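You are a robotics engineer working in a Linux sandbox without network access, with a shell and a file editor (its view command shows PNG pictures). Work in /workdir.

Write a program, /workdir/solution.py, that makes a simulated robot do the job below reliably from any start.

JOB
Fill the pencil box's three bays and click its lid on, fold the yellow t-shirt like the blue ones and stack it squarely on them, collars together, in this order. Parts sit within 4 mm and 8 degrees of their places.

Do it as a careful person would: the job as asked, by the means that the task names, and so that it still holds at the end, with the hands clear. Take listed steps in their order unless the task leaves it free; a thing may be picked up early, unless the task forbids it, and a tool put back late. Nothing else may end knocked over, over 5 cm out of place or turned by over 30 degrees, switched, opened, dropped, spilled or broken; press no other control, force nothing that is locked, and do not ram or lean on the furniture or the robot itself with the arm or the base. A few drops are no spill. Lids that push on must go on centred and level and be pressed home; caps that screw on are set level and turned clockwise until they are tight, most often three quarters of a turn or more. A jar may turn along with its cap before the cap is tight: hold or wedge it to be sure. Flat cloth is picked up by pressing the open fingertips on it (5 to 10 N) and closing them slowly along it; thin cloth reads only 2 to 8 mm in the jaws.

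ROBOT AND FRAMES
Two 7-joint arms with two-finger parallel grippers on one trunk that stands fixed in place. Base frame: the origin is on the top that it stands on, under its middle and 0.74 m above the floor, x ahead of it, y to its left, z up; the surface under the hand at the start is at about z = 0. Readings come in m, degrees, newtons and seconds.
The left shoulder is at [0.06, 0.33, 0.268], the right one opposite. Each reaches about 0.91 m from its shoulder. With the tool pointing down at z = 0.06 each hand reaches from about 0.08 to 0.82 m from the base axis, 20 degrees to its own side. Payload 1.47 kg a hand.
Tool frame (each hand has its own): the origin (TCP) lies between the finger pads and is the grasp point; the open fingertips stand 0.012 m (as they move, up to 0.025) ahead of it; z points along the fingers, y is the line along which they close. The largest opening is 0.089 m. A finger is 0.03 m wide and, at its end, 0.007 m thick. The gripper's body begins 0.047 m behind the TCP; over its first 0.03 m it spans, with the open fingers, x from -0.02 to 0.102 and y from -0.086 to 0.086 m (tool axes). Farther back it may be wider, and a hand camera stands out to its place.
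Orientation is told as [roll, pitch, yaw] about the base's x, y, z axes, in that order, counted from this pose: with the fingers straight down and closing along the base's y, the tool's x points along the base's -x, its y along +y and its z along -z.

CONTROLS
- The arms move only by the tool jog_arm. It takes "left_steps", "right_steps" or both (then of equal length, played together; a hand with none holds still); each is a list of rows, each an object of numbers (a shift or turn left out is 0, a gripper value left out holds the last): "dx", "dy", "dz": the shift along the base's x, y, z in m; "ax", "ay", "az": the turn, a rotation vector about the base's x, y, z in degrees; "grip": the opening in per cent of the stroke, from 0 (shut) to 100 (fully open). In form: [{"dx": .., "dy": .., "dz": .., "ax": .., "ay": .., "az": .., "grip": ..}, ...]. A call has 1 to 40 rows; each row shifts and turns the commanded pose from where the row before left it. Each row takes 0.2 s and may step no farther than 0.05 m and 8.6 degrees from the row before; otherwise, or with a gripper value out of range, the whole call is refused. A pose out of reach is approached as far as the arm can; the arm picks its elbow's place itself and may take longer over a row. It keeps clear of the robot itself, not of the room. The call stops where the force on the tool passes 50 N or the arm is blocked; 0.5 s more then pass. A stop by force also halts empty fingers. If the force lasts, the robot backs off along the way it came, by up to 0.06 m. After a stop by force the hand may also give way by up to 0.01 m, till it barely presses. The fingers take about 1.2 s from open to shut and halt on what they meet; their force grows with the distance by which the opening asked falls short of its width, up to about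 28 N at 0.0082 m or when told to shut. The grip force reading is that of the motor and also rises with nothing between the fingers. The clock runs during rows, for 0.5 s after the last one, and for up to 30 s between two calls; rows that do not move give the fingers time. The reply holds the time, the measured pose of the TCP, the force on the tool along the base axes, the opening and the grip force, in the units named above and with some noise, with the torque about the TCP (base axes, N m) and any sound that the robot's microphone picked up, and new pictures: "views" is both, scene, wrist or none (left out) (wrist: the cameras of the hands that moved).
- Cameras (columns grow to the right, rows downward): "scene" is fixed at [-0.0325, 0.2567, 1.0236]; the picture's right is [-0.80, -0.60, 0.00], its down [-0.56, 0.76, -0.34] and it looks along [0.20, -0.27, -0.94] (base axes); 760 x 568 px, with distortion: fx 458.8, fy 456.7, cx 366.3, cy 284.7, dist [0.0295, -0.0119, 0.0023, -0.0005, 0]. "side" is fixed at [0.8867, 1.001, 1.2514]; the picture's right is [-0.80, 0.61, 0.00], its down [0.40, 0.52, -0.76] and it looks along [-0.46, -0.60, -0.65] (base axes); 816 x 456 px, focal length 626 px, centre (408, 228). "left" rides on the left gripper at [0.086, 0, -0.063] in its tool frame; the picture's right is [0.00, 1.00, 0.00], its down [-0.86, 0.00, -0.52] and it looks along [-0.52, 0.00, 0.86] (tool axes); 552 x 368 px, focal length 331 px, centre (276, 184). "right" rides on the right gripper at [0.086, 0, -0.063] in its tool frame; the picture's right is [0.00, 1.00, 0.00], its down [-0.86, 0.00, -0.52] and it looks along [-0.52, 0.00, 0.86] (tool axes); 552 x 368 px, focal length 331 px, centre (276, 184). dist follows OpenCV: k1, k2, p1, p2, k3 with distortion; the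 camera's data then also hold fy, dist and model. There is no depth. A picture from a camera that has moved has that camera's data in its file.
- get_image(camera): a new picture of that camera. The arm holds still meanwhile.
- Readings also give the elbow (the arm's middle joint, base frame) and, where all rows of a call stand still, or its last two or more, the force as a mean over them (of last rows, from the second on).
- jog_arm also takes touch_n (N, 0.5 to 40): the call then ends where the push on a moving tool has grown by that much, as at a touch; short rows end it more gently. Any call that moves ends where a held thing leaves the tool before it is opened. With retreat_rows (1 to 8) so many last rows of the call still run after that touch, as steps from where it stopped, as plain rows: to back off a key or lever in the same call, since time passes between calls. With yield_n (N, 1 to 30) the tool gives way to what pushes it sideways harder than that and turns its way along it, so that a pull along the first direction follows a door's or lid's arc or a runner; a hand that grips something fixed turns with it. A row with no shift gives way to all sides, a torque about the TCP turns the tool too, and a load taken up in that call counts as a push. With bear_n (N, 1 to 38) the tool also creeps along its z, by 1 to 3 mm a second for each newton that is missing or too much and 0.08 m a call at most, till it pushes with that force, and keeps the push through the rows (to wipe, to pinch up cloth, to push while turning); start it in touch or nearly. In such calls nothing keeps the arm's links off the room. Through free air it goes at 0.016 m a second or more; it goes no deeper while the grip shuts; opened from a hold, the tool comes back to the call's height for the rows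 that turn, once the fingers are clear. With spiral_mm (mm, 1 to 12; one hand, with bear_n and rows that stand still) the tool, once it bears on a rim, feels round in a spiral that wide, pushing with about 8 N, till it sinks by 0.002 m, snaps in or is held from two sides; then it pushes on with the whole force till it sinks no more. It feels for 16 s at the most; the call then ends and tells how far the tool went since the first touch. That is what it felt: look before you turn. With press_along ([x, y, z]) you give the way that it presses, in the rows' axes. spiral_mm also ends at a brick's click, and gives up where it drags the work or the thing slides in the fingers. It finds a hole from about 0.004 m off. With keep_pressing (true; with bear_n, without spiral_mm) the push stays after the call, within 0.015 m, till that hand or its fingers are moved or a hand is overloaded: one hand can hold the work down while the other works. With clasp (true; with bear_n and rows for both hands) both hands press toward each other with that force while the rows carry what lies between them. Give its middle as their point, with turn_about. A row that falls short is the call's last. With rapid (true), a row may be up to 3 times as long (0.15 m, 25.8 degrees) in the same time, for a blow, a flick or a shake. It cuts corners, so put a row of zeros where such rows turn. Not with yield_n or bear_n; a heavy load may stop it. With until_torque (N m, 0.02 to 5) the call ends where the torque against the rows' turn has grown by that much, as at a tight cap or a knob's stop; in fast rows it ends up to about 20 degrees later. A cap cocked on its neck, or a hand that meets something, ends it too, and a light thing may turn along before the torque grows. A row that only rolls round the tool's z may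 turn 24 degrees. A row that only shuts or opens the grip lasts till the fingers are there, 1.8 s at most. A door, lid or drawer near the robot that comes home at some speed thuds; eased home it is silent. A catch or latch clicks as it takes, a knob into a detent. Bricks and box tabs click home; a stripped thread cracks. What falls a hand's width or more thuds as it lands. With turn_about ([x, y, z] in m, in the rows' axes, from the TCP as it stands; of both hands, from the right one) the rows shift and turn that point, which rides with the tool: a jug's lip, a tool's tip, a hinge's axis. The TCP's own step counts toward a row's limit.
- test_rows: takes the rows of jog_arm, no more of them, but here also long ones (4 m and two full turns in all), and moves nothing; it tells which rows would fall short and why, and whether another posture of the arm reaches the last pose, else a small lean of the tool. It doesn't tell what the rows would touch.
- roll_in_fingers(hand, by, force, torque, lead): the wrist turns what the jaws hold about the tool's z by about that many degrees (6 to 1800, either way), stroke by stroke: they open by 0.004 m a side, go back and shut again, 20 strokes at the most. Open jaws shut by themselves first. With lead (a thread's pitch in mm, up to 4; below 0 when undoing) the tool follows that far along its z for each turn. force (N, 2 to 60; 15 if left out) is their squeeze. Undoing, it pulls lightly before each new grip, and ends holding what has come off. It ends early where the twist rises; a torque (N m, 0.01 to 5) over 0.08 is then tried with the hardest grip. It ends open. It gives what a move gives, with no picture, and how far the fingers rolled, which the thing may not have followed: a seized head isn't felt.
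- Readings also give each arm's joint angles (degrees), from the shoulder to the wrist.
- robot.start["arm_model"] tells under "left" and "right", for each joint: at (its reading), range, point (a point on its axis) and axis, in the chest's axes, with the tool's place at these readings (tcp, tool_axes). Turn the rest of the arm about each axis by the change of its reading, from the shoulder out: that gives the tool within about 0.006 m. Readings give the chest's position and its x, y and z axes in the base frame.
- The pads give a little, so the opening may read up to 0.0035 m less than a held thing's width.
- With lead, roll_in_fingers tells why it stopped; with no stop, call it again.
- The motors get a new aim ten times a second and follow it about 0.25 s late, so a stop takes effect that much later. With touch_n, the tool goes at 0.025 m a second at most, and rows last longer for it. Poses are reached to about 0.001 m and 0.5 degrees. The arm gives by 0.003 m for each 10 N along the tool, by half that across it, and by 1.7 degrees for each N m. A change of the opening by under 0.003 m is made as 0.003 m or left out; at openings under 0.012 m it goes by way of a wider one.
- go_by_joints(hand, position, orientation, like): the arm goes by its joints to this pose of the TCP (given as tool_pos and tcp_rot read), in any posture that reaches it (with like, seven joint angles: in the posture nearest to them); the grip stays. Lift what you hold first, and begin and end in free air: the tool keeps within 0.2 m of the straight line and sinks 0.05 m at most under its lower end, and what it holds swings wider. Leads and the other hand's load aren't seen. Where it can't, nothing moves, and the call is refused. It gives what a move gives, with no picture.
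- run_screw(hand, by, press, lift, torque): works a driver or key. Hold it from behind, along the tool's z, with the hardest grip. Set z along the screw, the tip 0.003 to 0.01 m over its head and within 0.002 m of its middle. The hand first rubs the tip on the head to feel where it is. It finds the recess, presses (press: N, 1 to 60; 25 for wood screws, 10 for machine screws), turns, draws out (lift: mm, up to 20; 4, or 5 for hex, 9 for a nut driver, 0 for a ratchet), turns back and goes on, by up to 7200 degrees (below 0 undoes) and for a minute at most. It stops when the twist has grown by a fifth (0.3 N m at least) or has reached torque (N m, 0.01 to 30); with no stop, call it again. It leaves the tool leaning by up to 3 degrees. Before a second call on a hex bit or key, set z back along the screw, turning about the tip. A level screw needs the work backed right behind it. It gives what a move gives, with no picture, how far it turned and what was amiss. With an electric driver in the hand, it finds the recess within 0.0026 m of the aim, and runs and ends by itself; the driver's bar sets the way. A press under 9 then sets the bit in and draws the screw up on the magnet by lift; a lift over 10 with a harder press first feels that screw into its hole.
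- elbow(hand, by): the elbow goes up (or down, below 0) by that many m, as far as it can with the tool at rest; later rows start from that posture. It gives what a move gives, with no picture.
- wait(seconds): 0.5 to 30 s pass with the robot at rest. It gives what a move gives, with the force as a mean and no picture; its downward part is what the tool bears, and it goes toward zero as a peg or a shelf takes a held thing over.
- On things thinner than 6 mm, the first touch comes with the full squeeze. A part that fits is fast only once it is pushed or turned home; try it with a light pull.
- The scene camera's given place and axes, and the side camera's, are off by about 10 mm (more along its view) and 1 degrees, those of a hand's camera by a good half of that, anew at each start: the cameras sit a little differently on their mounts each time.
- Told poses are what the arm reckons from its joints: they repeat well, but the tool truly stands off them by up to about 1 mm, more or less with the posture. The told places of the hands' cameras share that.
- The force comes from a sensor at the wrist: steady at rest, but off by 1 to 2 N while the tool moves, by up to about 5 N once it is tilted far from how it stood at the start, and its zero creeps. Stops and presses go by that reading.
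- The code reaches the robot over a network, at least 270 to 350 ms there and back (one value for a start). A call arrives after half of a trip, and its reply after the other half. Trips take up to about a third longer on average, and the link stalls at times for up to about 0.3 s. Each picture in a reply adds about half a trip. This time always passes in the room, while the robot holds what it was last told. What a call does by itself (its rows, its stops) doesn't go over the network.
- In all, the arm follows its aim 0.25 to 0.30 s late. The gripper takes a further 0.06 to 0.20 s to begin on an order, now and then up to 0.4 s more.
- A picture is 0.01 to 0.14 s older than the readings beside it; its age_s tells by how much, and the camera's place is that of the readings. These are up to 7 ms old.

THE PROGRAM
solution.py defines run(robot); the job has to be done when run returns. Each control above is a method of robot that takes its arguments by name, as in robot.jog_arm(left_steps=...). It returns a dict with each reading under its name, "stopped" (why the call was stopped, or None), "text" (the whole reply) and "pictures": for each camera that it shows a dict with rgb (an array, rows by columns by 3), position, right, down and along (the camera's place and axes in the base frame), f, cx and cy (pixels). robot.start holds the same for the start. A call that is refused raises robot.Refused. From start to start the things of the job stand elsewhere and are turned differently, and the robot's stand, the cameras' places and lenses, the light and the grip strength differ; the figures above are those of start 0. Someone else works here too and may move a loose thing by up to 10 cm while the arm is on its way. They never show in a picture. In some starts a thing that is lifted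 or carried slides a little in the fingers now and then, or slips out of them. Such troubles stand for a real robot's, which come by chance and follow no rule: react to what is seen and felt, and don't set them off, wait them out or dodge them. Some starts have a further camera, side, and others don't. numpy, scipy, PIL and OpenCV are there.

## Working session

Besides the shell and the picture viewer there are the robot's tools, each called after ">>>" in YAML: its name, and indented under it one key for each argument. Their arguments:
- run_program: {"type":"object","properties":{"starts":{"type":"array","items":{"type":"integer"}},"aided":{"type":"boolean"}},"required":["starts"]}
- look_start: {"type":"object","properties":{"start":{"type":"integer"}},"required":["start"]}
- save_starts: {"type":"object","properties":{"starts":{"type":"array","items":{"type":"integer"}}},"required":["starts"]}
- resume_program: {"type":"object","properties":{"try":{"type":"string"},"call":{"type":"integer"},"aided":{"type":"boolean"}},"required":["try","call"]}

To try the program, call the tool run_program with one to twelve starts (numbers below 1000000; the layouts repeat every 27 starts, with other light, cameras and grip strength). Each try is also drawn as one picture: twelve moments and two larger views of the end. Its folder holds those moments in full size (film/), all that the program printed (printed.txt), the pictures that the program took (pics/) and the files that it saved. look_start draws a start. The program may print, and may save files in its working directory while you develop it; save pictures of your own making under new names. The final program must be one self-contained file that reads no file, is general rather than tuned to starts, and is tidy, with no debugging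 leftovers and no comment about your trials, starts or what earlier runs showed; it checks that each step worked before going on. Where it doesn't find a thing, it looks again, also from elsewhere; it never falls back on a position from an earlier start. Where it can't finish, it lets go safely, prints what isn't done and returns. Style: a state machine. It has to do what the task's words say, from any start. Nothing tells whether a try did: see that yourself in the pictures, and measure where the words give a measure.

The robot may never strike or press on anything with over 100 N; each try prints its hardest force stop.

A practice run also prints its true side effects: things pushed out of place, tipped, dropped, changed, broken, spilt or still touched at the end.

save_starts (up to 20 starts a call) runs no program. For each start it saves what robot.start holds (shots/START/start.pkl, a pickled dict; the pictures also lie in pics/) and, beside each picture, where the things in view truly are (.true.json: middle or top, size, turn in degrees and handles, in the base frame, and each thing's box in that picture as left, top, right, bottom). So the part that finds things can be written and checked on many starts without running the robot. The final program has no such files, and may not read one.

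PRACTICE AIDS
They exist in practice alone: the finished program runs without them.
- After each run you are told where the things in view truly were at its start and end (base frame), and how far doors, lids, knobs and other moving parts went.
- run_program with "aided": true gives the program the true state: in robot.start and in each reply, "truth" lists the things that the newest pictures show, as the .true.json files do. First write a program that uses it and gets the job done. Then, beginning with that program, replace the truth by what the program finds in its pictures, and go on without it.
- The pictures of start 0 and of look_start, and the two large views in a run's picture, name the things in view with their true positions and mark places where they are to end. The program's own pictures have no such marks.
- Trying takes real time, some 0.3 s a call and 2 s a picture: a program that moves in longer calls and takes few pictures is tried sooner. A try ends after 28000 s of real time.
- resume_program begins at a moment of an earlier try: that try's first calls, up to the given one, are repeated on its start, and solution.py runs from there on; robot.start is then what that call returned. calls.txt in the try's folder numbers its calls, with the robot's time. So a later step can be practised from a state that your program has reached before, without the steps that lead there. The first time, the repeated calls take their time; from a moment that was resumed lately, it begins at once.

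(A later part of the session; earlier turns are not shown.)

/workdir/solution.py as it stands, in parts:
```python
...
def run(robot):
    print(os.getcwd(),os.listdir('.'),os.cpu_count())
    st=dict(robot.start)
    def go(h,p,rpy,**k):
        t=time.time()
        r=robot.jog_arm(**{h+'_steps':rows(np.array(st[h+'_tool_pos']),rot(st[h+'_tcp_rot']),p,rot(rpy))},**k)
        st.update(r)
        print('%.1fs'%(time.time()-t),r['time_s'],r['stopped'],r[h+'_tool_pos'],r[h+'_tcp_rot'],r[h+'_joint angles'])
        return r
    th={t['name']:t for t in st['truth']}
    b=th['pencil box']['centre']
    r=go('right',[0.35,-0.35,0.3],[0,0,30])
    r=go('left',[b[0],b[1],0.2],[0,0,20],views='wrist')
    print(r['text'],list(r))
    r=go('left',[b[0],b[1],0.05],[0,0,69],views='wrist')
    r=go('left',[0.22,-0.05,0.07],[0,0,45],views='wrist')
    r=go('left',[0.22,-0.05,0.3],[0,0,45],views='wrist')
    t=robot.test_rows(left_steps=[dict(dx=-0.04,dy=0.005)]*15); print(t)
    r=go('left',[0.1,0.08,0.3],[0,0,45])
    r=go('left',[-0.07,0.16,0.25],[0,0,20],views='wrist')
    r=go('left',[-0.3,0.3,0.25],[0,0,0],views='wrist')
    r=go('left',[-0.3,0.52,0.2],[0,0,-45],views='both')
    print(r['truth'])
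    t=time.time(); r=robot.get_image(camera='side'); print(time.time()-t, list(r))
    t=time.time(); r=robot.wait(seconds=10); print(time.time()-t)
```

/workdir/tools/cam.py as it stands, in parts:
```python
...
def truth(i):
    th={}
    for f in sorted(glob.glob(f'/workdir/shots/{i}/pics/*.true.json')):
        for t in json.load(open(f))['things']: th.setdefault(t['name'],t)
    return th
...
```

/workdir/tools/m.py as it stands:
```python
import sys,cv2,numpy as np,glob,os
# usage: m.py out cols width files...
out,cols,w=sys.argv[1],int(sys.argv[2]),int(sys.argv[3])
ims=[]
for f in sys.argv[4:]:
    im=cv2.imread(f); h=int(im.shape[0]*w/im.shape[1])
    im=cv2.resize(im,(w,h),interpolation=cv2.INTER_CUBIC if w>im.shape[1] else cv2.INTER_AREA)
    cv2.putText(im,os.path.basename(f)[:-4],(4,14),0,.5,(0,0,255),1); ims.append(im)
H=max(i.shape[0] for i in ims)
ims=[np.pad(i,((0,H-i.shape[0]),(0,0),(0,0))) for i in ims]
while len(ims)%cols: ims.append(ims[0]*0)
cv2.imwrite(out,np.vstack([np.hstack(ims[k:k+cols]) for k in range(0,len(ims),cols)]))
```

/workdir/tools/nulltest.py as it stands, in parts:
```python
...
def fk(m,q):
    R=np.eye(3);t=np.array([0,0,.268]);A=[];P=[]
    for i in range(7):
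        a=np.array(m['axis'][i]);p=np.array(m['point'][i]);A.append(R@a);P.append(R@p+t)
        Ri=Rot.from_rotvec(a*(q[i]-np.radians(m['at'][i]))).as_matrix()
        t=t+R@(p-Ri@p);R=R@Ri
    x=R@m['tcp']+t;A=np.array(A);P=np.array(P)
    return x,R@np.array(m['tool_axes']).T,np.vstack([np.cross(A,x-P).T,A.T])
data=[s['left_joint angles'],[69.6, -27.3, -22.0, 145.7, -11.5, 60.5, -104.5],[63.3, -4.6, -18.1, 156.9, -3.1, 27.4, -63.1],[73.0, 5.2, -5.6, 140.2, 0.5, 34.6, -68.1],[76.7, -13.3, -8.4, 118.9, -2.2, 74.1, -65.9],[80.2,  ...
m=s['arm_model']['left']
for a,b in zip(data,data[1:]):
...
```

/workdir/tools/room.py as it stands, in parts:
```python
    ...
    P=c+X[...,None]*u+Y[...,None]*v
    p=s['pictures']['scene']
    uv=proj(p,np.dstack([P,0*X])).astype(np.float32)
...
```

```bash
cd /workdir; mkdir -p src exp; cat > src/00_head.py <<'E'
"""Fill and close the pencil box, then fold the yellow t-shirt and stack it on the blue ones."""
import cv2
import numpy as np
from scipy import ndimage, optimize
from scipy.spatial.transform import Rotation

HANDS = ("left", "right")
UP = np.array([0.0, 0.0, 1.0])


class Setback(Exception):
    """A step did not work out; the state machine decides what follows."""


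# ---------------------------------------------------------------- geometry

def unit(v):
    v = np.asarray(v, float)
    return v / max(np.linalg.norm(v), 1e-12)


def heading(angle):
    return np.array([np.cos(angle), np.sin(angle)])


def angle_of(v):
    return float(np.arctan2(v[1], v[0]))


def wrap(angle, period=2 * np.pi):
    return (angle + period / 2) % period - period / 2


def turn2(angle):
    c, s = np.cos(angle), np.sin(angle)
    return np.array([[c, -s], [s, c]])


def turn3(vector):
    return Rotation.from_rotvec(vector).as_matrix()


def at_height(xy, z):
    xy = np.asarray(xy, float)[..., :2]
    return np.concatenate([xy, np.broadcast_to(z, xy.shape[:-1])[..., None]], -1)


def tool_axes(camera_side, lean=(0.0, 0.0)):
    """Fingers down, the camera toward the angle camera_side, the fingertips tipped toward lean (radians)."""
    down = turn3(UP * camera_side) @ np.diag([1.0, -1.0, -1.0])
    return turn3([lean[1], -lean[0], 0.0]) @ down


def between(start, end, step, turn_step):
    """Evenly spaced poses after start, up to and including end."""
    shift = end[0] - start[0]
    turn = Rotation.from_matrix(end[1] @ start[1].T).as_rotvec()
    count = int(max(1, np.ceil(np.linalg.norm(shift) / step), np.ceil(np.linalg.norm(turn) / turn_step)))
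    return [(start[0] + shift * f, turn3(turn * f) @ start[1]) for f in np.arange(1, count + 1) / count]


def segment_distance(points, a, b):
    a, b = np.asarray(a, float), np.asarray(b, float)
    f = np.clip((points - a) @ (b - a) / max((b - a) @ (b - a), 1e-12), 0, 1)
    return np.linalg.norm(points - a - f[..., None] * (b - a), axis=-1)


class Place:
    """A position and a heading on the table."""

    def __init__(self, xy, angle):
        self.xy = np.array(xy[:2], float)
        self.angle = float(angle)

    def out(self, local):
        return self.xy + np.asarray(local, float) @ turn2(self.angle).T

    def into(self, points):
        return (np.asarray(points, float)[..., :2] - self.xy) @ turn2(self.angle)

    def __repr__(self):
        return "(%.4f, %.4f, %.1f deg)" % (*self.xy, np.degrees(wrap(self.angle)))

E
cat > src/20_arm.py <<'E'

# ---------------------------------------------------------------- arms

# The robot's own mast, as capsules (from, to, radius).
MAST = [((0, 0, 0.0), (0, 0, 0.02), 0.056), ((-0.085, 0, 0.075), (0.055, 0, 0.07), 0.038),
        ((0, 0, 0.085), (-0.156, 0, 0.70), 0.02), ((-0.156, 0, 0.70), (-0.156, 0, 0.85), 0.022),
        ((-0.125, 0, 0.79), (-0.125, 0, 0.81), 0.06)]
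# The gripper, as balls in its tool frame (x, y, z, radius); the first two are the fingertips.
GRIPPER = [(0, 0.02, 0.0, 0.02), (0, -0.02, 0.0, 0.02), (0, 0.04, -0.045, 0.028), (0, -0.04, -0.045, 0.028),
           (0, 0.055, -0.07, 0.028), (0, -0.055, -0.07, 0.028), (0, 0, -0.09, 0.05), (0, 0, -0.14, 0.05),
           (0.088, 0, -0.07, 0.024), (0.06, 0, -0.1, 0.018), (-0.05, 0, -0.11, 0.032)]


class Arm:
    """Kinematics of one arm; every method takes a batch of postures (radians)."""

    def __init__(self, model, chest):
        self.rest = np.radians(model["at"])
        self.low, self.high = np.radians(model["range"]).T
        self.points = np.array(model["point"]) + chest
        self.axes = np.array([unit(a) for a in model["axis"]])
        self.skews = np.cross(np.eye(3)[None], self.axes[:, None])
        self.tcp = np.array(model["tcp"]) + chest
        self.tool = Rotation.from_matrix(np.array(model["tool_axes"]).T).as_matrix()
        self.shoulder = self.points[0]
        self.links, self.centres, self.radii = self._balls()

    def _balls(self):
        shoulder, _, upper, elbow, wrist, _, flange = self.points
        a = self.axes
        knuckle = wrist + a[4] * ((elbow - wrist) @ a[4])
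        head = flange + a[6] * ((wrist - flange) @ a[6])
        balls = [(0, shoulder - UP * z, 0.058) for z in (0.07, 0.14, 0.21)] + [(0, shoulder - UP * 0.25, 0.07)]
        balls += [(1, shoulder + a[1] * s, 0.056) for s in (-0.03, 0.03, 0.065, -0.065)]
        balls += [(1, shoulder + (upper - shoulder) * f, r) for f, r in ((0.25, 0.085), (0.5, 0.06), (0.75, 0.058))]
        balls += [(2, elbow + a[3] * s, 0.052) for s in (-0.055, 0, 0.055)]
        balls += [(3, knuckle + (wrist - knuckle) * f, r)
                  for f, r in ((0.12, 0.075), (0.3, 0.055), (0.48, 0.048), (0.66, 0.048), (0.83, 0.05))]
        balls += [(4, wrist + a[5] * s, 0.048) for s in (-0.04, 0.04)]
        balls += [(5, head, 0.05), (5, (head + flange) / 2, 0.048)]
        balls += [(6, self.tcp + self.tool @ b[:3], b[3]) for b in GRIPPER[::-1]]
        return tuple(np.array(column) for column in zip(*balls))

    def frames(self, q):
        change = (q - self.rest)[..., None, None]
        turns = np.eye(3) + np.sin(change) * self.skews + (1 - np.cos(change)) * (self.skews @ self.skews)
        shifts = self.points - np.einsum("njab,jb->nja", turns, self.points)
        for j in range(1, 7):
            shifts[:, j] = shifts[:, j - 1] + np.einsum("nab,nb->na", turns[:, j - 1], shifts[:, j])
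            turns[:, j] = turns[:, j - 1] @ turns[:, j]
        return turns, shifts

    def pose(self, q):
        turns, shifts = self.frames(q)
        return turns[:, 6] @ self.tcp + shifts[:, 6], turns[:, 6] @ self.tool

    def balls(self, q):
        turns, shifts = self.frames(q)
        return np.einsum("nmab,mb->nma", turns[:, self.links], self.centres) + shifts[:, self.links]

    def solve(self, q, position, axes, rounds):
        """Least-motion steps toward a pose, as the robot takes them. Gives postures and what is left over."""
        for remaining in range(rounds, -1, -1):
            turns, shifts = self.frames(q)
            tcp = turns[:, 6] @ self.tcp + shifts[:, 6]
            twist = Rotation.from_matrix(axes @ (turns[:, 6] @ self.tool).transpose(0, 2, 1)).as_rotvec()
            error = np.hstack([position - tcp, twist * 0.3])
            miss = np.linalg.norm(error, axis=1)
            if not remaining or miss.max() < 2e-4:
                break
            spin = np.einsum("njab,jb->nja", turns, self.axes)
            lever = tcp[:, None] - np.einsum("njab,jb->nja", turns, self.points) - shifts
            jac = np.concatenate([np.cross(spin, lever), spin * 0.3], 2)
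            gram = jac.transpose(0, 2, 1) @ jac + 1e-4 * np.eye(6)
            step = (jac @ np.linalg.solve(gram, error[..., None]))[..., 0]
            step /= np.maximum(1, np.abs(step).max(1, keepdims=True) / 0.5)
            q = np.clip(q + step, self.low, self.high)
        return q, miss

    def spare(self, q):
        """Room to the nearest joint limit."""
        return np.minimum(q - self.low, self.high - q).min(-1)

    def postures(self, pose, near):
        """Postures that reach a pose, found from a spread of elbow-up guesses."""
        sense = self.axes[0, 2]
        aim = sense * angle_of(pose[0] - pose[1][:, 2] * 0.25 - self.shoulder)
        roll = wrap(aim - sense * angle_of(pose[1][:, 0]))
        guesses = [near]
        for swing in np.radians([0, 25, -25, 55, -55, 90, -90, 130, -130, 165, -165]):
            for pitch, bend in ((-0.5, 2.3), (0.5, 1.6)):
                guesses.append([wrap(aim - swing), pitch, swing, bend, 0, 1.2, roll])
        q, miss = self.solve(np.clip(guesses, self.low + 0.1, self.high - 0.1), *pose, 16)
        return q[miss < 0.001]


class Rig:
    """Moves the two arms along ways that keep them off the room, the mast and each other."""
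    GAP = 0.012
    LIMIT_GAP = 0.05

    def __init__(self, robot):
        self.robot = robot
        self.now = dict(robot.start)
        chest = np.array(robot.start["chest position"])
        self.arms = {h: Arm(robot.start["arm_model"][h], chest) for h in HANDS}
        self.walls = []
        self.heaps = {}
        self.random = np.random.default_rng(0)

    # readings

    def call(self, control, **arguments):
        try:
            reply = getattr(self.robot, control)(**arguments)
        except self.robot.Refused as refusal:
            raise Setback("%s was refused: %s" % (control, refusal)) from None
        self.now.update(reply)
        return reply

    def joints(self, hand):
        return np.radians(self.now[hand + "_joint angles"])

    def pose(self, hand):
        turn = Rotation.from_euler("xyz", self.now[hand + "_tcp_rot"], degrees=True).as_matrix()
        return np.array(self.now[hand + "_tool_pos"]), turn @ np.diag([-1.0, 1.0, -1.0])

    def width(self, hand):
        return self.now[hand + "_gripper_width"]

    def force(self, hand):
        return np.array(self.now[hand + "_wrist_force"])

    def picture(self, camera):
        return View(self.call("get_image", camera=camera)["pictures"][camera])

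    # planning

    def clearance(self, hand, q, floor=-1.0, alone=False):
        """The smallest gap between the arm and anything it must not touch, for each posture."""
        arm = self.arms[hand]
        moving = arm.links > 0
        balls, radii = arm.balls(q)[:, moving], arm.radii[moving]
        gap = balls[..., 2] - max(floor, 0.0)
        gap[:, -2:] = balls[:, -2:, 2] - floor
        for normal, offset in self.walls:
            gap = np.minimum(gap, balls[..., :2] @ normal - offset)
        for a, b, radius in MAST + (list(self.heaps.values()) if floor > 0 else []):
            gap = np.minimum(gap, segment_distance(balls, a, b) - radius)
        outer = arm.links[moving] > 3
        own = segment_distance(balls[:, outer], arm.shoulder * [1, 1, 0], arm.shoulder) - 0.085
        gap[:, outer] = np.minimum(gap[:, outer], own)
        if not alone:
            other = other_hand(hand)
            theirs = self.arms[other].balls(self.joints(other)[None])[0]
            apart = (balls ** 2).sum(-1)[..., None] + (theirs ** 2).sum(-1) - 2 * balls @ theirs.T
            gap = np.minimum(gap, (np.sqrt(np.maximum(apart, 0)) - self.arms[other].radii).min(-1))
        return (gap - radii).min(1)

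    def rehearse(self, hand, q, start, way, floor=-1.0, alone=False):
        """Follow a way from each posture. Gives the last postures and the smallest gaps (-1: out of reach)."""
        arm = self.arms[hand]
        least = np.ones(len(q))
        q = q.copy()
        for end in way:
            for pose in between(start, end, 0.04, 0.25):
                live = least > 0
                if not live.any():
                    return q, least
                after, miss = arm.solve(q[live], *pose, 3)
                lost = (miss > 0.0015) | (arm.spare(after) < self.LIMIT_GAP) | (np.abs(after - q[live]).max(1) > 0.6)
                gap = np.where(lost, -1, self.clearance(hand, after, floor, alone))
                least[live], q[live] = np.minimum(least[live], gap), after
            start = end
        return q, least

    def options(self, hand, way, alone=False):
        """Postures at the first pose of a way from which the rest can be followed, best first, with their gaps."""
        arm = self.arms[hand]
        q = arm.postures(way[0], self.joints(hand))
        if not len(q):
            return q, np.zeros(0)
        _, gap = self.rehearse(hand, q, way[0], way, alone=alone)
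        q, gap = q[gap > self.GAP], gap[gap > self.GAP]
        cost = np.linalg.norm(q - self.joints(hand), axis=1) + np.abs(q[:, 4]) - 60 * np.minimum(gap, 0.05)
        order = np.argsort(cost)
        return q[order], gap[order]

    def open_way(self, hand, a, b, floor, gap):
        q = np.linspace(a, b, int(np.abs(b - a).max() / 0.05) + 2)
        return self.clearance(hand, q, floor).min() > gap

    def joint_route(self, hand, goals, floor):
        """Postures to pass through on the way to one of the goals: straight if possible, else by two random trees."""
        arm, start = self.arms[hand], self.joints(hand)
        ends = self.clearance(hand, np.vstack([start, goals]), floor)
        for goal, end in zip(goals, ends[1:]):
            if self.open_way(hand, start, goal, floor, min(0.025, ends[0], end) - 0.004):
                return [goal]
        gap = min(0.025, ends[0], ends[1:].max()) - 0.004
        trees = [([start], [-1]), (list(goals), [-1] * len(goals))]
        for attempt in range(1500):
            aim = start + (goals[attempt % len(goals)] - start) * self.random.random(7)
            aim = np.clip(aim + self.random.normal(0, 0.3 + attempt / 1000, 7), arm.low + 0.1, arm.high - 0.1)
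            for side in (attempt % 2, 1 - attempt % 2):
                nodes, parents = trees[side]
                nearest = int(np.argmin(np.linalg.norm((np.array(nodes) - aim)[:, :6], axis=1)))
                if side == attempt % 2:
                    aim = nodes[nearest] + (aim - nodes[nearest]) / max(1, np.linalg.norm(aim - nodes[nearest]) / 0.8)
                if not self.open_way(hand, nodes[nearest], aim, floor, gap):
                    break
                nodes.append(aim)
                parents.append(nearest)
            else:
                return self.shorten(hand, branch(*trees[0])[::-1] + branch(*trees[1])[1:], floor, gap)
        raise Setback("no free way for the %s arm" % hand)

    def shorten(self, hand, route, floor, gap):
        kept = [0]
        while kept[-1] < len(route) - 1:
            kept.append(next(k for k in range(len(route) - 1, kept[-1], -1)
                             if k == kept[-1] + 1 or self.open_way(hand, route[kept[-1]], route[k], floor, gap)))
        return [route[k] for k in kept[1:]]

    # moving

    def swing(self, hand, goal, depth=0):
        """Go straight in joint space, in pieces short enough for the robot to accept."""
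        arm, start = self.arms[hand], self.joints(hand)
        track, axes = arm.pose(np.linspace(start, goal, 12))
        tame = (segment_distance(track, track[0], track[-1]).max() < 0.17
                and track[:, 2].min() > min(track[0, 2], track[-1, 2]) - 0.04)
        if tame:
            angles = Rotation.from_matrix(axes[-1] @ np.diag([-1.0, 1.0, -1.0])).as_euler("xyz", degrees=True)
            try:
                reply = self.call("go_by_joints", hand=hand, position=track[-1].tolist(),
                                  orientation=angles.tolist(), like=np.degrees(goal).tolist())
            except Setback:
                if depth >= 3:
                    raise
            else:
                if reply["stopped"]:
                    raise Setback(reply["stopped"])
                return
        self.swing(hand, (start + goal) / 2, depth + 1)
        self.swing(hand, goal, depth + 1)

    def travel(self, hand, way, floor=0.05):
        """Bring the tool through free air to the first pose of a way, in a posture fit for the rest of it."""
        goals, _ = self.options(hand, way)
        if not len(goals):
            raise Setback("the %s hand cannot follow that way" % hand)
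        for posture in self.joint_route(hand, goals[:5], floor):
            self.swing(hand, posture)

    def rows(self, hand, way, step, start=None):
        rows, last = [], start or self.pose(hand)
        for end in way:
            for pose in between(last, end, step, np.radians(8.4)):
                turn = Rotation.from_matrix(pose[1] @ last[1].T).as_rotvec(degrees=True)
                rows.append(dict(zip(("dx", "dy", "dz", "ax", "ay", "az"), np.r_[pose[0] - last[0], turn].tolist())))
                last = pose
        return rows

    def jog(self, hand, rows, **options):
        for first in range(0, len(rows), 40):
            reply = self.call("jog_arm", **{hand + "_steps": rows[first:first + 40]}, **options)
            if reply["stopped"]:
                break
        return reply

    def follow(self, hand, way, step=0.045, opening=None, **options):
        rows = self.rows(hand, way, step)
        if opening is not None:
            rows[0]["grip"] = per_cent(opening)
        return self.jog(hand, rows, **options)

    def grip(self, hand, opening):
        return self.jog(hand, [{"grip": per_cent(opening)}])


def other_hand(hand):
    return HANDS[1 - HANDS.index(hand)]


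def per_cent(opening):
    return float(np.clip(opening / 0.0888 * 100, 0, 100))


def branch(nodes, parents):
    """The postures from the newest node of a tree back to its root."""
    route, index = [], len(nodes) - 1
    while index >= 0:
        route.append(nodes[index])
        index = parents[index]
    return route

E
cat > exp/dev.py <<'E'

import time, pickle, os
_T0=time.time()
class View:
    def __init__(s,p): s.p=p
_call=Rig.call
_n=[0]
def _logged(self,control,**a):
    t=time.time(); _n[0]+=1
    try: r=_call(self,control,**a)
    except Setback as e:
        print('  #%d'%_n[0],e); raise
    hs=[h for h in HANDS if a.get('hand')==h or h+'_steps' in a]
    print('  #%d %s real %.1f (%.0f) t=%s'%(_n[0],control,time.time()-t,time.time()-_T0,r.get('time_s')),r.get('stopped') or '',*[(h[0],r[h+'_tool_pos'],r[h+'_wrist_force'],r[h+'_gripper_width']) for h in hs if h+'_tool_pos' in r],r.get('sound',''),flush=True)
    return r
Rig.call=_logged
def setup(robot):
    print('wall clock',time.strftime('%H:%M:%S'))
    if 'arm_model' not in robot.start:
        print('no arm model'); robot.start['arm_model']=pickle.load(open('/workdir/shots/0/start.pkl','rb'))['arm_model']
    rig=Rig(robot)
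    th={t['name']:t for t in robot.start['truth']}
    lid=th['pencil box lid']; a=np.radians(lid['yaw'])
    table=Place(Place(lid['centre'],a).out((0,-0.05)),a)
    u,v=heading(a),heading(a+np.pi/2)
    rig.walls=[(u,u@table.out((-0.37,0))),(-v,-v@table.out((0,0.54)))]
    return rig,table,th
def shirt(rig):
    for t in rig.now['truth']:
        if t['name']=='yellow t-shirt':
            print('    shirt',{k:t[k] for k in t if k not in('name','corners','box')}); return t
E
cat > exp/e1.py <<'E'
def run(robot):
    rig,T,th=setup(robot)
    s=th['yellow t-shirt']; c=np.array(s['centre'][:2])
    h='left'
    if c[0]>0.1:
        rig.travel('right',[(np.array([0.25,-0.45,0.35]),tool_axes(2.0))])
        a,b=T.out((0.3,0.3)),T.out((-0.15,0.33))
    else:
        a,b=T.out((0.5,0.25)),T.out((0.9,0.25))
    for side in np.radians(np.arange(0,360,45)):
        R=tool_axes(side)
        way=[(at_height(c,0.2),R),(at_height(c,0.09),R),(at_height(c,0.45),R),(at_height(a,0.45),R),(at_height(a,0.3),R),(at_height(b,0.05),R)]
        t=time.time();q,g=rig.options(h,way);print(side,g.round(3),time.time()-t)
        if len(q): break
    rig.travel(h,way); print(np.degrees(q[0]).round(1),rig.now['left_joint angles'])
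    rig.follow(h,way[1:2]); rig.grip(h,0)
    rig.follow(h,way[2:4],views='both'); rig.picture('side'); shirt(rig)
    rig.call('wait',seconds=2)
    rig.follow(h,way[4:],views='both'); rig.picture('side'); shirt(rig)
    rig.grip(h,0.05)
    rig.follow(h,[(at_height(b,0.25),R)],views='both'); rig.picture('side'); shirt(rig)
E
cat src/00_head.py src/20_arm.py exp/dev.py exp/e1.py > solution.py
```

```text
(no output)
```

>>> run_program:
  starts: [17,8,13,7]
  aided: true

```text
start 17: the program crashed; ended at 0 s after 0 calls; force stops 0; side effects: none; picture: runs/005_start17/film.png
truly, at the start (base frame, m): pencil box middle [0.198, 0.426, 0.007], turned -118.0 degrees; flat highlighter middle [0.316, 0.381, 0.014], turned -135.0 degrees; small glue stick middle [0.376, 0.37, 0.016], turned -135.0 degrees; school eraser middle [0.256, 0.218, 0.008], turned 39.0 degrees; pencil box lid middle [0.393, 0.303, 0.019], turned -135.0 degrees; yellow t-shirt middle [0.131, 0.034, 0.032], its own corners (two of the hem, then the upper outer ends) [[0.067, 0.081, 0.001], [0.128, 0.041, 0.001], [0.105, -0.073, 0.001], [0.138, 0.128, 0.001]], the middle of its top edge [0.18, -0.037, 0.005], 20% lying open; school things board middle [0.358, 0.339, 0.006], turned -135.0 degrees
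truly, at the end (base frame, m): pencil box middle [0.198, 0.426, 0.007], turned -118.0 degrees; flat highlighter middle [0.316, 0.381, 0.014], turned -135.0 degrees; small glue stick middle [0.376, 0.37, 0.016], turned -135.0 degrees; school eraser middle [0.256, 0.218, 0.008], turned 39.0 degrees; pencil box lid middle [0.393, 0.303, 0.019], turned -135.0 degrees; yellow t-shirt middle [0.131, 0.034, 0.032], its own corners (two of the hem, then the upper outer ends) [[0.067, 0.081, 0.001], [0.128, 0.041, 0.001], [0.105, -0.073, 0.001], [0.138, 0.128, 0.001]], the middle of its top edge [0.18, -0.037, 0.005], 20% lying open; school things board middle [0.358, 0.339, 0.006], turned -135.0 degrees
wall clock 00:03:42
Traceback (most recent call last):
  File "solution.py", line 417, in run
    rig.travel('right',[(np.array([0.25,-0.45,0.35]),tool_axes(2.0))])
    ~~~~~~~~~~^^^^^^^^^^^^^^^^^^^^^^^^^^^^^^^^^^^^^^^^^^^^^^^^^^^^^^^^
  File "solution.py", line 335, in travel
    raise Setback("the %s hand cannot follow that way" % hand)
<run_path>.Setback: the right hand cannot follow that way

start 8: the program crashed; ended at 0 s after 0 calls; force stops 0; side effects: none; picture: runs/005_start8/film.png
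truly, at the start (base frame, m): pencil box middle [0.372, -0.002, 0.007], turned 123.0 degrees; flat highlighter middle [0.31, -0.092, 0.014], turned 132.0 degrees; small glue stick middle [0.296, -0.151, 0.016], turned 132.0 degrees; school eraser middle [0.453, -0.139, 0.008], turned -69.0 degrees; pencil box lid middle [0.228, -0.165, 0.019], turned 132.0 degrees; yellow t-shirt middle [0.049, 0.165, 0.032], its own corners (two of the hem, then the upper outer ends) [[0.108, 0.219, 0.001], [0.057, 0.167, 0.001], [-0.051, 0.211, 0.001], [0.14, 0.14, 0.001]], the middle of its top edge [-0.03, 0.13, 0.005], 20% lying open; school things board middle [0.265, -0.132, 0.006], turned 132.0 degrees
truly, at the end (base frame, m): pencil box middle [0.372, -0.002, 0.007], turned 123.0 degrees; flat highlighter middle [0.31, -0.092, 0.014], turned 132.0 degrees; small glue stick middle [0.296, -0.151, 0.016], turned 132.0 degrees; school eraser middle [0.453, -0.139, 0.008], turned -69.0 degrees; pencil box lid middle [0.228, -0.165, 0.019], turned 132.0 degrees; yellow t-shirt middle [0.049, 0.165, 0.032], its own corners (two of the hem, then the upper outer ends) [[0.108, 0.219, 0.001], [0.057, 0.167, 0.001], [-0.051, 0.211, 0.001], [0.14, 0.14, 0.001]], the middle of its top edge [-0.03, 0.13, 0.005], 20% lying open; school things board middle [0.265, -0.132, 0.006], turned 132.0 degrees
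wall clock 00:03:43
0.0 [] 0.007665157318115234
0.7853981633974483 [] 0.009210586547851562
1.5707963267948966 [] 0.006749629974365234
2.356194490192345 [] 0.00980830192565918
3.141592653589793 [] 0.00667262077331543
3.9269908169872414 [] 0.009973287582397461
4.71238898038469 [] 0.008528947830200195
5.497787143782138 [] 0.01109004020690918
Traceback (most recent call last):
  File "solution.py", line 426, in run
    rig.travel(h,way); print(np.degrees(q[0]).round(1),rig.now['left_joint angles'])
    ~~~~~~~~~~^^^^^^^
  File "solution.py", line 335, in travel
    raise Setback("the %s hand cannot follow that way" % hand)
<run_path>.Setback: the left hand cannot follow that way

start 13: the program crashed; ended at 0 s after 0 calls; force stops 0; side effects: none; picture: runs/005_start13/film.png
truly, at the start (base frame, m): pencil box middle [0.199, 0.456, 0.007], turned -115.0 degrees; flat highlighter middle [0.308, 0.385, 0.014], turned -135.0 degrees; small glue stick middle [0.368, 0.375, 0.016], turned -135.0 degrees; school eraser middle [0.346, 0.17, 0.008], turned -163.0 degrees; pencil box lid middle [0.385, 0.308, 0.019], turned -135.0 degrees; yellow t-shirt middle [0.135, 0.065, 0.032], its own corners (two of the hem, then the upper outer ends) [[0.088, 0.13, 0.001], [0.134, 0.073, 0.001], [0.078, -0.029, 0.001], [0.17, 0.153, 0.001]], the middle of its top edge [0.161, -0.018, 0.005], 21% lying open; school things board middle [0.35, 0.343, 0.006], turned -135.0 degrees
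truly, at the end (base frame, m): pencil box middle [0.199, 0.456, 0.007], turned -115.0 degrees; flat highlighter middle [0.308, 0.385, 0.014], turned -135.0 degrees; small glue stick middle [0.368, 0.375, 0.016], turned -135.0 degrees; school eraser middle [0.346, 0.17, 0.008], turned -163.0 degrees; pencil box lid middle [0.385, 0.308, 0.019], turned -135.0 degrees; yellow t-shirt middle [0.135, 0.065, 0.032], its own corners (two of the hem, then the upper outer ends) [[0.088, 0.13, 0.001], [0.134, 0.073, 0.001], [0.078, -0.029, 0.001], [0.17, 0.153, 0.001]], the middle of its top edge [0.161, -0.018, 0.005], 21% lying open; school things board middle [0.35, 0.343, 0.006], turned -135.0 degrees
wall clock 00:03:42
Traceback (most recent call last):
  File "solution.py", line 417, in run
    rig.travel('right',[(np.array([0.25,-0.45,0.35]),tool_axes(2.0))])
    ~~~~~~~~~~^^^^^^^^^^^^^^^^^^^^^^^^^^^^^^^^^^^^^^^^^^^^^^^^^^^^^^^^
  File "solution.py", line 335, in travel
    raise Setback("the %s hand cannot follow that way" % hand)
<run_path>.Setback: the right hand cannot follow that way

start 7: the program ran to its end; ended at 30 s after 12 calls; force stops 0; side effects: none; picture: runs/005_start7/film.png
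truly, at the start (base frame, m): pencil box middle [0.327, 0.03, 0.007], turned 148.0 degrees; flat highlighter middle [0.247, -0.021, 0.014], turned 131.0 degrees; small glue stick middle [0.232, -0.08, 0.016], turned 131.0 degrees; school eraser middle [0.138, -0.196, 0.008], turned -161.0 degrees; pencil box lid middle [0.164, -0.093, 0.019], turned 131.0 degrees; yellow t-shirt middle [-0.112, 0.158, 0.032], its own corners (two of the hem, then the upper outer ends) [[-0.043, 0.198, 0.001], [-0.104, 0.158, 0.001], [-0.2, 0.225, 0.001], [-0.029, 0.114, 0.001]], the middle of its top edge [-0.197, 0.142, 0.005], 20% lying open; school things board middle [0.202, -0.06, 0.006], turned 131.0 degrees
truly, at the end (base frame, m): pencil box middle [0.327, 0.03, 0.007], turned 148.0 degrees; flat highlighter middle [0.247, -0.021, 0.014], turned 131.0 degrees; small glue stick middle [0.232, -0.08, 0.016], turned 131.0 degrees; school eraser middle [0.138, -0.196, 0.008], turned -161.0 degrees; pencil box lid middle [0.164, -0.093, 0.019], turned 131.0 degrees; yellow t-shirt middle [-0.514, 0.382, 0.019], its own corners (two of the hem, then the upper outer ends) [[-0.483, 0.392, 0.002], [-0.517, 0.381, 0.006], [-0.472, 0.243, 0.002], [-0.437, 0.38, 0.001]], the middle of its top edge [-0.468, 0.27, 0.016], 29% lying open; folded t-shirt middle [-0.277, 0.513, 0.037], turned 131.0 degrees; folded t-shirt middle [-0.284, 0.506, 0.016], turned 129.0 degrees; shirt board middle [-0.278, 0.506, 0.003], turned 130.0 degrees; school things board middle [0.202, -0.06, 0.006], turned 131.0 degrees
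wall clock 00:03:42
0.0 [0.04  0.039 0.04 ] 0.06620645523071289
  #1 go_by_joints real 5.1 (5) t=5.5  ('l', [0.0089, 0.1708, 0.1894], [0.0, 0.1, -0.2], 0.0889) 
  #2 go_by_joints real 2.4 (8) t=7.1  ('l', [-0.1124, 0.1586, 0.1996], [0.4, 0.0, 0.2], 0.0889) 
[ 85.1 -62.6  40.2 156.9  35.5  80.9 100. ] [98.2, -55.1, 31.4, 158.2, 26.3, 74.3, 109.8]
  #3 jog_arm real 3.5 (11) t=8.6  ('l', [-0.112, 0.1575, 0.0903], [0.0, 0.2, 0.0], 0.0889) 
  #4 jog_arm real 24.7 (36) t=12.5  ('l', [-0.1119, 0.1575, 0.0903], [0.1, 0.2, -0.1], 0.0051) 
  #5 jog_arm real 30.2 (66) t=16.1  ('l', [-0.3146, 0.153, 0.4506], [-0.1, -0.1, -0.6], 0.0051) 
  #6 get_image real 14.1 (80) t=None  
    shirt {'centre': [-0.3, 0.151, 0.327], 'top_z': 0.466, 'own_corners': [[-0.286, 0.193, 0.267], [-0.286, 0.146, 0.313], [-0.348, 0.129, 0.183], [-0.257, 0.195, 0.2]], 'lies_open': 0.12, 'neck': [-0.289, 0.101, 0.234]}
  #7 wait real 28.6 (109) t=19.9  
  #8 jog_arm real 51.1 (160) t=24.0  ('l', [-0.5779, 0.4547, 0.0505], [0.1, 0.0, 0.8], 0.0051) 
  #9 get_image real 9.4 (169) t=None  
    shirt {'centre': [-0.516, 0.39, 0.019], 'top_z': 0.066, 'own_corners': [[-0.484, 0.395, 0.002], [-0.52, 0.39, 0.006], [-0.484, 0.249, 0.003], [-0.437, 0.38, 0.001]], 'lies_open': 0.27, 'neck': [-0.477, 0.276, 0.019]}
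  #10 jog_arm real 19.5 (189) t=26.8  ('l', [-0.5779, 0.4546, 0.0502], [-0.1, 0.2, -0.2], 0.0499) 
  #11 jog_arm real 16.3 (205) t=28.9  ('l', [-0.5777, 0.4554, 0.251], [-0.2, 0.2, 0.2], 0.0503) 
  #12 get_image real 2.0 (207) t=None  
    shirt {'centre': [-0.514, 0.382, 0.019], 'top_z': 0.06, 'own_corners': [[-0.483, 0.392, 0.002], [-0.517, 0.381, 0.006], [-0.472, 0.243, 0.002], [-0.437, 0.38, 0.001]], 'lies_open': 0.29, 'neck': [-0.468, 0.27, 0.016]}
```

```bash
cd /workdir; ls runs/005_start7/pics/*.png; P=runs/005_start7/pics; python3 tools/m.py view/a.jpg 3 640 $(ls $P/*.png | tail -n 9); python3 -c "import mujoco;print(mujoco.__version__)"
```

```text
runs/005_start7/pics/000_left.png
runs/005_start7/pics/000_right.png
runs/005_start7/pics/000_scene.png
runs/005_start7/pics/000_side.png
runs/005_start7/pics/007_left.png
runs/005_start7/pics/007_scene.png
runs/005_start7/pics/008_side.png
runs/005_start7/pics/010_left.png
runs/005_start7/pics/010_scene.png
runs/005_start7/pics/011_side.png
runs/005_start7/pics/013_left.png
runs/005_start7/pics/013_scene.png
runs/005_start7/pics/014_side.png
3.10.0
```

View /workdir/view/a.jpg

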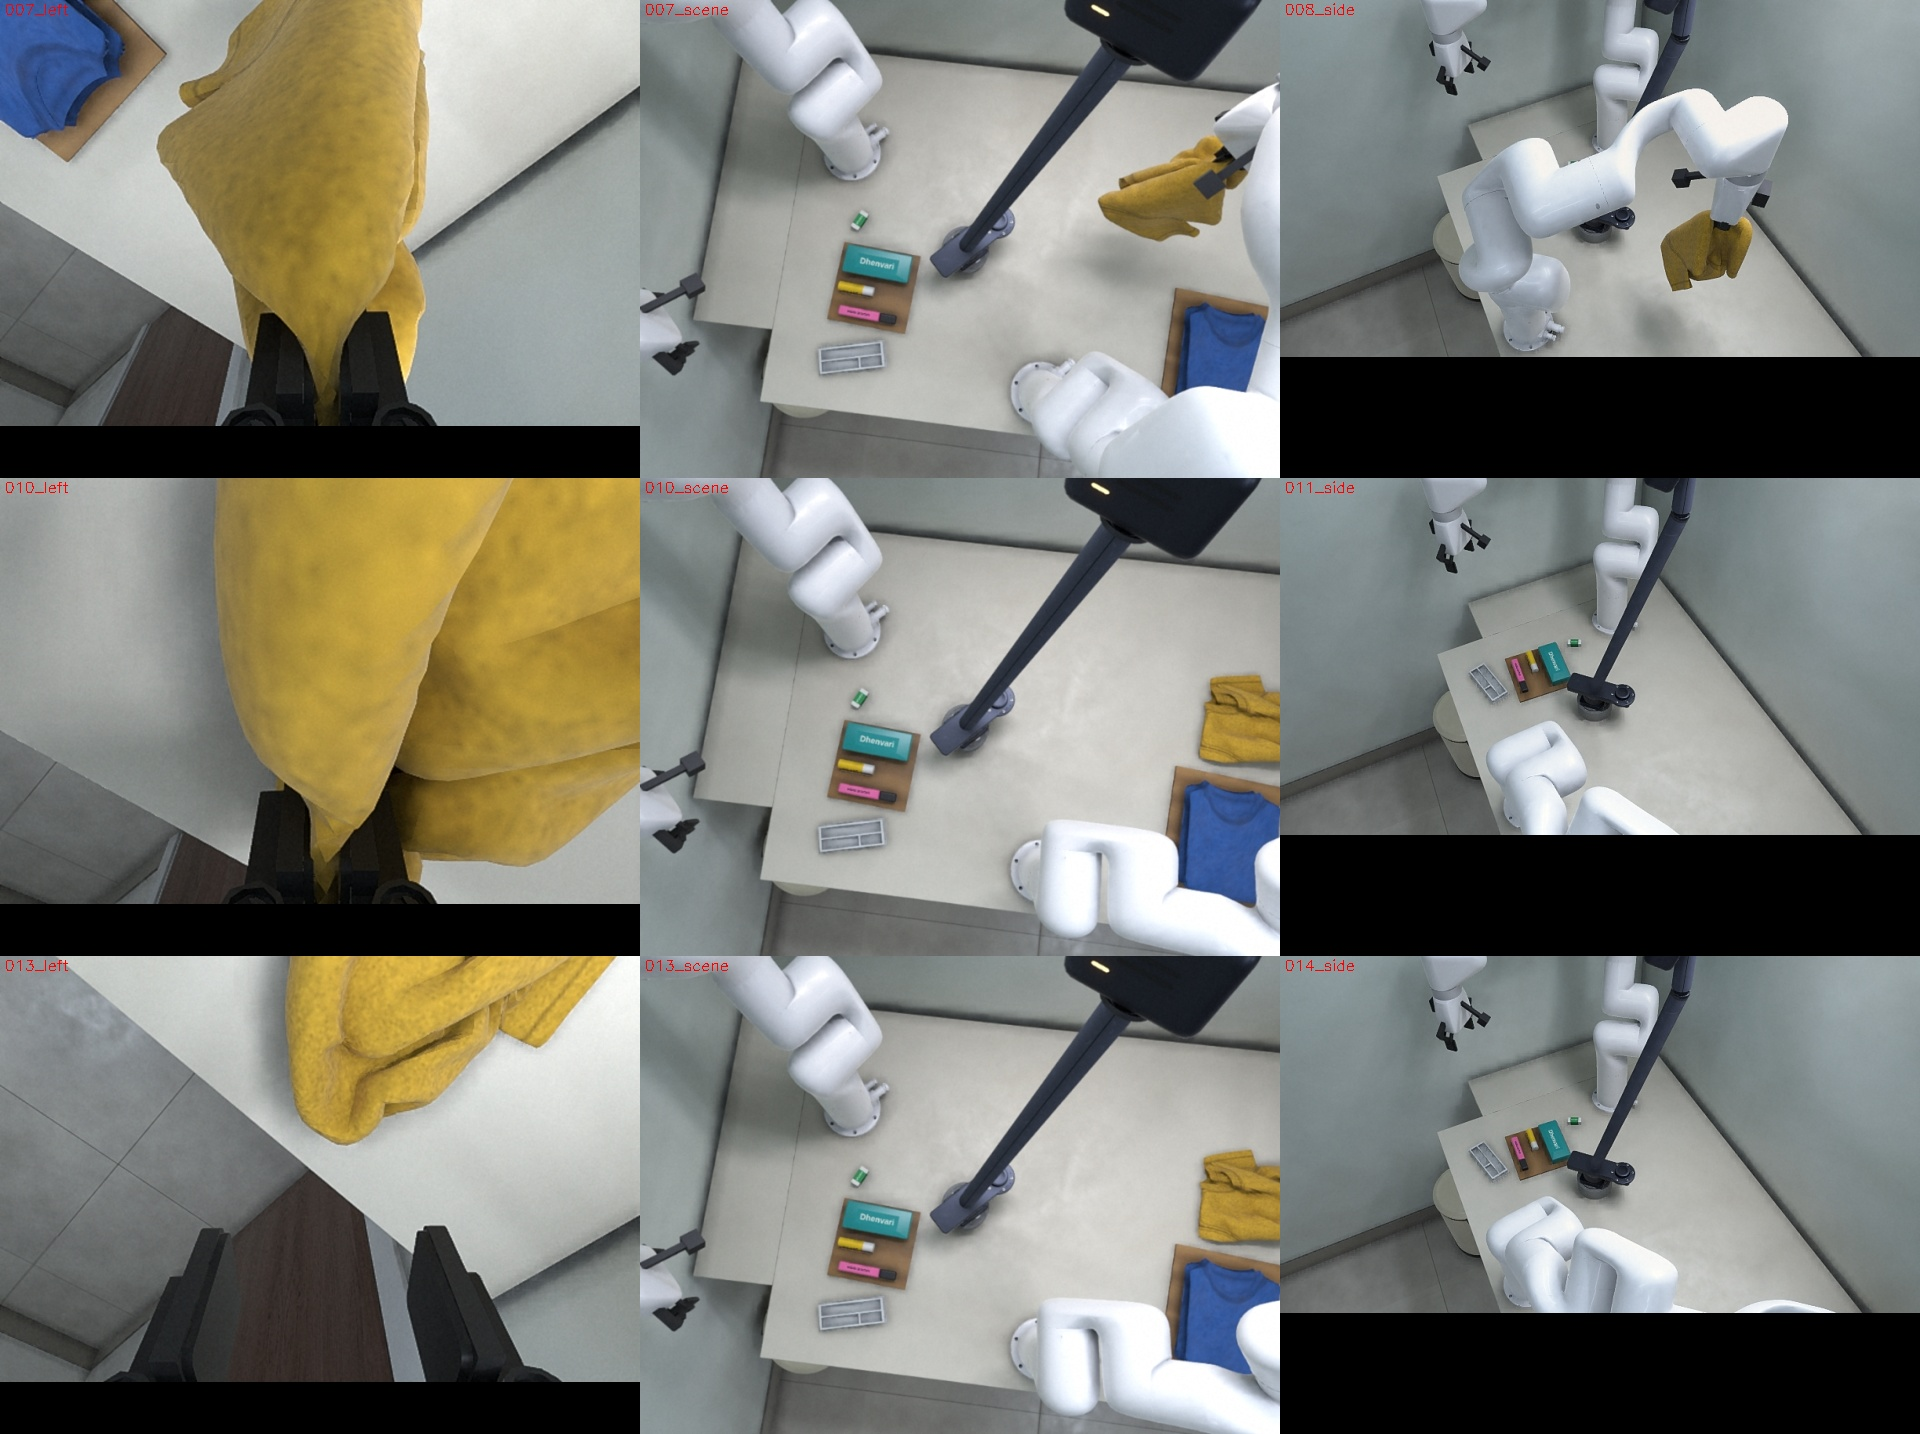

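```bash
cd /workdir; cat > exp/cl.py <<'E'

def reach_axes(rig,hand,p,side,extra=0.0):
    sh=rig.arms[hand].shoulder
    out=unit(p[:2]-sh[:2]); r=np.linalg.norm(p[:2]-sh[:2])
    for lean in np.radians(np.arange(0,91,3)):
        w=np.hypot(r-0.247*np.sin(lean)-0.076*np.cos(lean),p[2]+0.247*np.cos(lean)-0.076*np.sin(lean)-sh[2])
        if w<0.61: break
    return tool_axes(side,out*(lean+extra))
def look(rig,hand,xy,height=0.55):
    sh=rig.arms[hand].shoulder
    out=unit(xy-sh[:2]); best=None
    for back in (0.08,0.2):
      for da in np.radians([0,45,-45,90,-90,135,-135,170]):
        cam=at_height(xy-out*back,height); along=unit(at_height(xy,0)-cam)
        up=at_height(heading(angle_of(out)+da),0); up=unit(up-along*(up@along))
        t=np.radians(26)
        z=along*np.cos(t)+up*np.sin(t); x=up*np.cos(t)-along*np.sin(t)
        t=np.radians(36)
        z=along*np.cos(t)+up*np.sin(t); x=up*np.cos(t)-along*np.sin(t)
        R=np.array([x,np.cross(z,x),z]).T
        pose=(cam-R@[0.086,0,-0.063],R)
        q,g=rig.options(hand,[pose])
        if len(q):
            c=np.abs(q[0]-rig.joints(hand)).max()+back*3
            if best is None or c<best[0]: best=(c,pose)
    rig.travel(hand,[best[1]],0.07)
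    rig.picture(hand); return shirt(rig)
def drag(rig,hand,xy,ridge,path,opening=0.04,pics=(),step=0.045,closing=6,ridge_tol=(0,20,-20,45,-45,90),hold=False,force=7,lift=0.12):
    """path: list of (x,y,z,dyaw)"""
    best=None
    for dr in np.radians(ridge_tol):
      for lean in np.radians([0,15,-15,30,-30]):
        for side in (ridge+dr,ridge+dr+np.pi):
            R=tool_axes(side,heading(side)*lean)
            p=at_height(xy,0.015*abs(np.sin(lean)))-R[:,2]*0.022
            way=[(p+UP*0.12,R),(p+UP*0.012,R),(p,R),(p+UP*0.02,R)]
            for w in path:
                q=np.array(w[:3],float); way.append((q,reach_axes(rig,hand,q,side+w[3]) if len(w)<5 else tool_axes(side+w[3],w[4])))
            way.append((way[-1][0]+UP*lift,way[-1][1]))
            q,g=rig.options(hand,way)
            if len(q):
                c=np.abs(q[0]-rig.joints(hand)).max()
                if best is None or c<best[0]: best=(c,way,dr,lean)
        if best: break
      if best: break
    if not best: raise Setback('no drag plan')
    way=best[1]; print('drag from',xy.round(3),'dr,lean',np.degrees(best[2:]))
    if abs(rig.width(hand)-opening)>0.004: rig.grip(hand,opening)
    rig.travel(hand,way,0.07)
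    rig.follow(hand,way[1:2])
    rig.jog(hand,[dict(dz=-0.01)]*3,touch_n=4)
    rig.jog(hand,[dict(grip=per_cent(o)) for o in np.linspace(opening,0,closing+1)]+[{}]*2,bear_n=force)
    first=3
    for k in pics:
        rig.follow(hand,way[first:k+5],step=step,views='both'); rig.picture('side'); shirt(rig); first=k+5
    if first<len(way)-1: rig.follow(hand,way[first:-1],step=step)
    if hold: return
    rig.jog(hand,[dict(grip=per_cent(opening)),{},{},{}]+rig.rows(hand,way[-1:],0.04))
START=int(os.getcwd().split('start')[-1].split('_')[0]) if 'start' in os.getcwd() else int(os.environ.get('START',1))
E
cat > exp/e2.py <<'E'
def run(robot):
    rig,T,th=setup(robot)
    s=th['yellow t-shirt']; c=np.array(s['centre'][:2])
    h='left'
    order=[1,2,4,7,10,15,18,19,20,21,22,23]; k=order.index(START)
    which=[2,3,0,4][k%4]; mode=k//4
    look(rig,h,c,0.33)
    P=np.array((s['own_corners']+[s['neck']])[which][:2])
    inward=unit(c-P); P=P+inward*0.022
    a,b=T.out((0.5,0.22)),T.out((0.93,0.27))
    ridge=angle_of(inward)+(np.pi/2 if mode!=1 else 0)
    a2=T.out((0.55,0.25))
    drag(rig,h,P,ridge,[(*P,0.3,0),(*a,0.62,0),(*a2,0.42,0),(*b,0.04,0)],pics=(1,),opening=0.04 if mode<2 else 0.03)
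    look(rig,h,T.out((0.7,0.27)))
E
cat > tools/mock.py <<'E'
"""Kinematic stand-in for the robot: checks that a script plans and runs."""
import sys,os,runpy,numpy as np
sys.path.insert(0,'/workdir/tools')
from cam import start,truth
from scipy.spatial.transform import Rotation
class Mock:
    class Refused(Exception): pass
    def __init__(s,i,G):
        s.start=start(i); s.start['truth']=list(truth(i).values()); s.G=G
        s.arms={h:G['Arm'](s.start['arm_model'][h],np.array(s.start['chest position'])) for h in('left','right')}
        s.q={h:np.radians(s.start[h+'_joint angles']) for h in s.arms}; s.w={h:.0888 for h in s.arms}; s.t=0
    def reply(s,stopped=None):
        r=dict(stopped=stopped,text='',time_s=round(s.t,1),truth=s.start['truth'],pictures=s.start['pictures'])
        for h,a in s.arms.items():
            p,R=a.pose(s.q[h][None])
            r[h+'_tool_pos']=p[0].round(4).tolist(); r[h+'_tcp_rot']=Rotation.from_matrix(R[0]@np.diag([-1.,1,-1])).as_euler('xyz',degrees=True).tolist()
            r[h+'_joint angles']=np.degrees(s.q[h]).round(1).tolist(); r[h+'_gripper_width']=s.w[h]; r[h+'_wrist_force']=[0,0,0]
        return r
    def jog_arm(s,left_steps=None,right_steps=None,touch_n=None,**k):
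        for h,rows in(('left',left_steps),('right',right_steps)):
            if not rows: continue
            a=s.arms[h];p,R=a.pose(s.q[h][None]);p,R=p[0],R[0]
            for r in rows:
                p=p+[r.get(x,0) for x in('dx','dy','dz')];R=Rotation.from_rotvec([r.get(x,0) for x in('ax','ay','az')],degrees=True).as_matrix()@R
                if touch_n: p[2]=max(p[2],0.022)
                q,m=a.solve(s.q[h][None],p,R,5);s.q[h]=q[0];s.t+=.2
                if m[0]>.003: print('FALLS SHORT',p)
                if 'grip' in r: s.w[h]=max(.004,r['grip']*.000888)
        s.t+=.9
        return s.reply()
    def go_by_joints(s,hand,position,orientation,like):
        s.t+=1+np.abs(np.radians(like)-s.q[hand]).max(); s.q[hand]=np.radians(like); return s.reply()
    def get_image(s,camera): s.t+=.6; return s.reply()
    def wait(s,seconds): s.t+=seconds; return s.reply()
if __name__=='__main__':
  for i in sys.argv[1:]:
    os.environ['START']=i; print('=====',i)
    G=runpy.run_path('/workdir/solution.py')
    try: G['run'](Mock(int(i)%27,G))
    except G['Setback'] as e: print('SETBACK',e)
E
cat src/00_head.py src/20_arm.py exp/dev.py exp/cl.py exp/e2.py > solution.py; python3 tools/mock.py 1 2 4 7 10 15 18 19 20 21 22 23 | grep -v '^  '
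```

```text
===== 1
wall clock 00:08:25
drag from [-0.15   0.208] dr,lean [0. 0.]
===== 2
wall clock 00:08:25
drag from [0.013 0.161] dr,lean [45. 15.]
===== 4
wall clock 00:08:26
SETBACK no drag plan
===== 7
wall clock 00:08:27
drag from [-0.175  0.146] dr,lean [0. 0.]
===== 10
wall clock 00:08:27
drag from [-0.174  0.24 ] dr,lean [0. 0.]
===== 15
wall clock 00:08:28
drag from [-0.036  0.15 ] dr,lean [ 0. 30.]
===== 18
wall clock 00:08:29
drag from [-0.03   0.218] dr,lean [  0. -30.]
===== 19
wall clock 00:08:29
drag from [-0.155  0.124] dr,lean [0. 0.]
===== 20
wall clock 00:08:30
drag from [-0.156  0.193] dr,lean [0. 0.]
===== 21
wall clock 00:08:30
drag from [-0.003  0.125] dr,lean [90. 30.]
===== 22
wall clock 00:08:32
drag from [-0.055  0.214] dr,lean [20. 30.]
===== 23
wall clock 00:08:33
drag from [-0.118  0.147] dr,lean [0. 0.]
```

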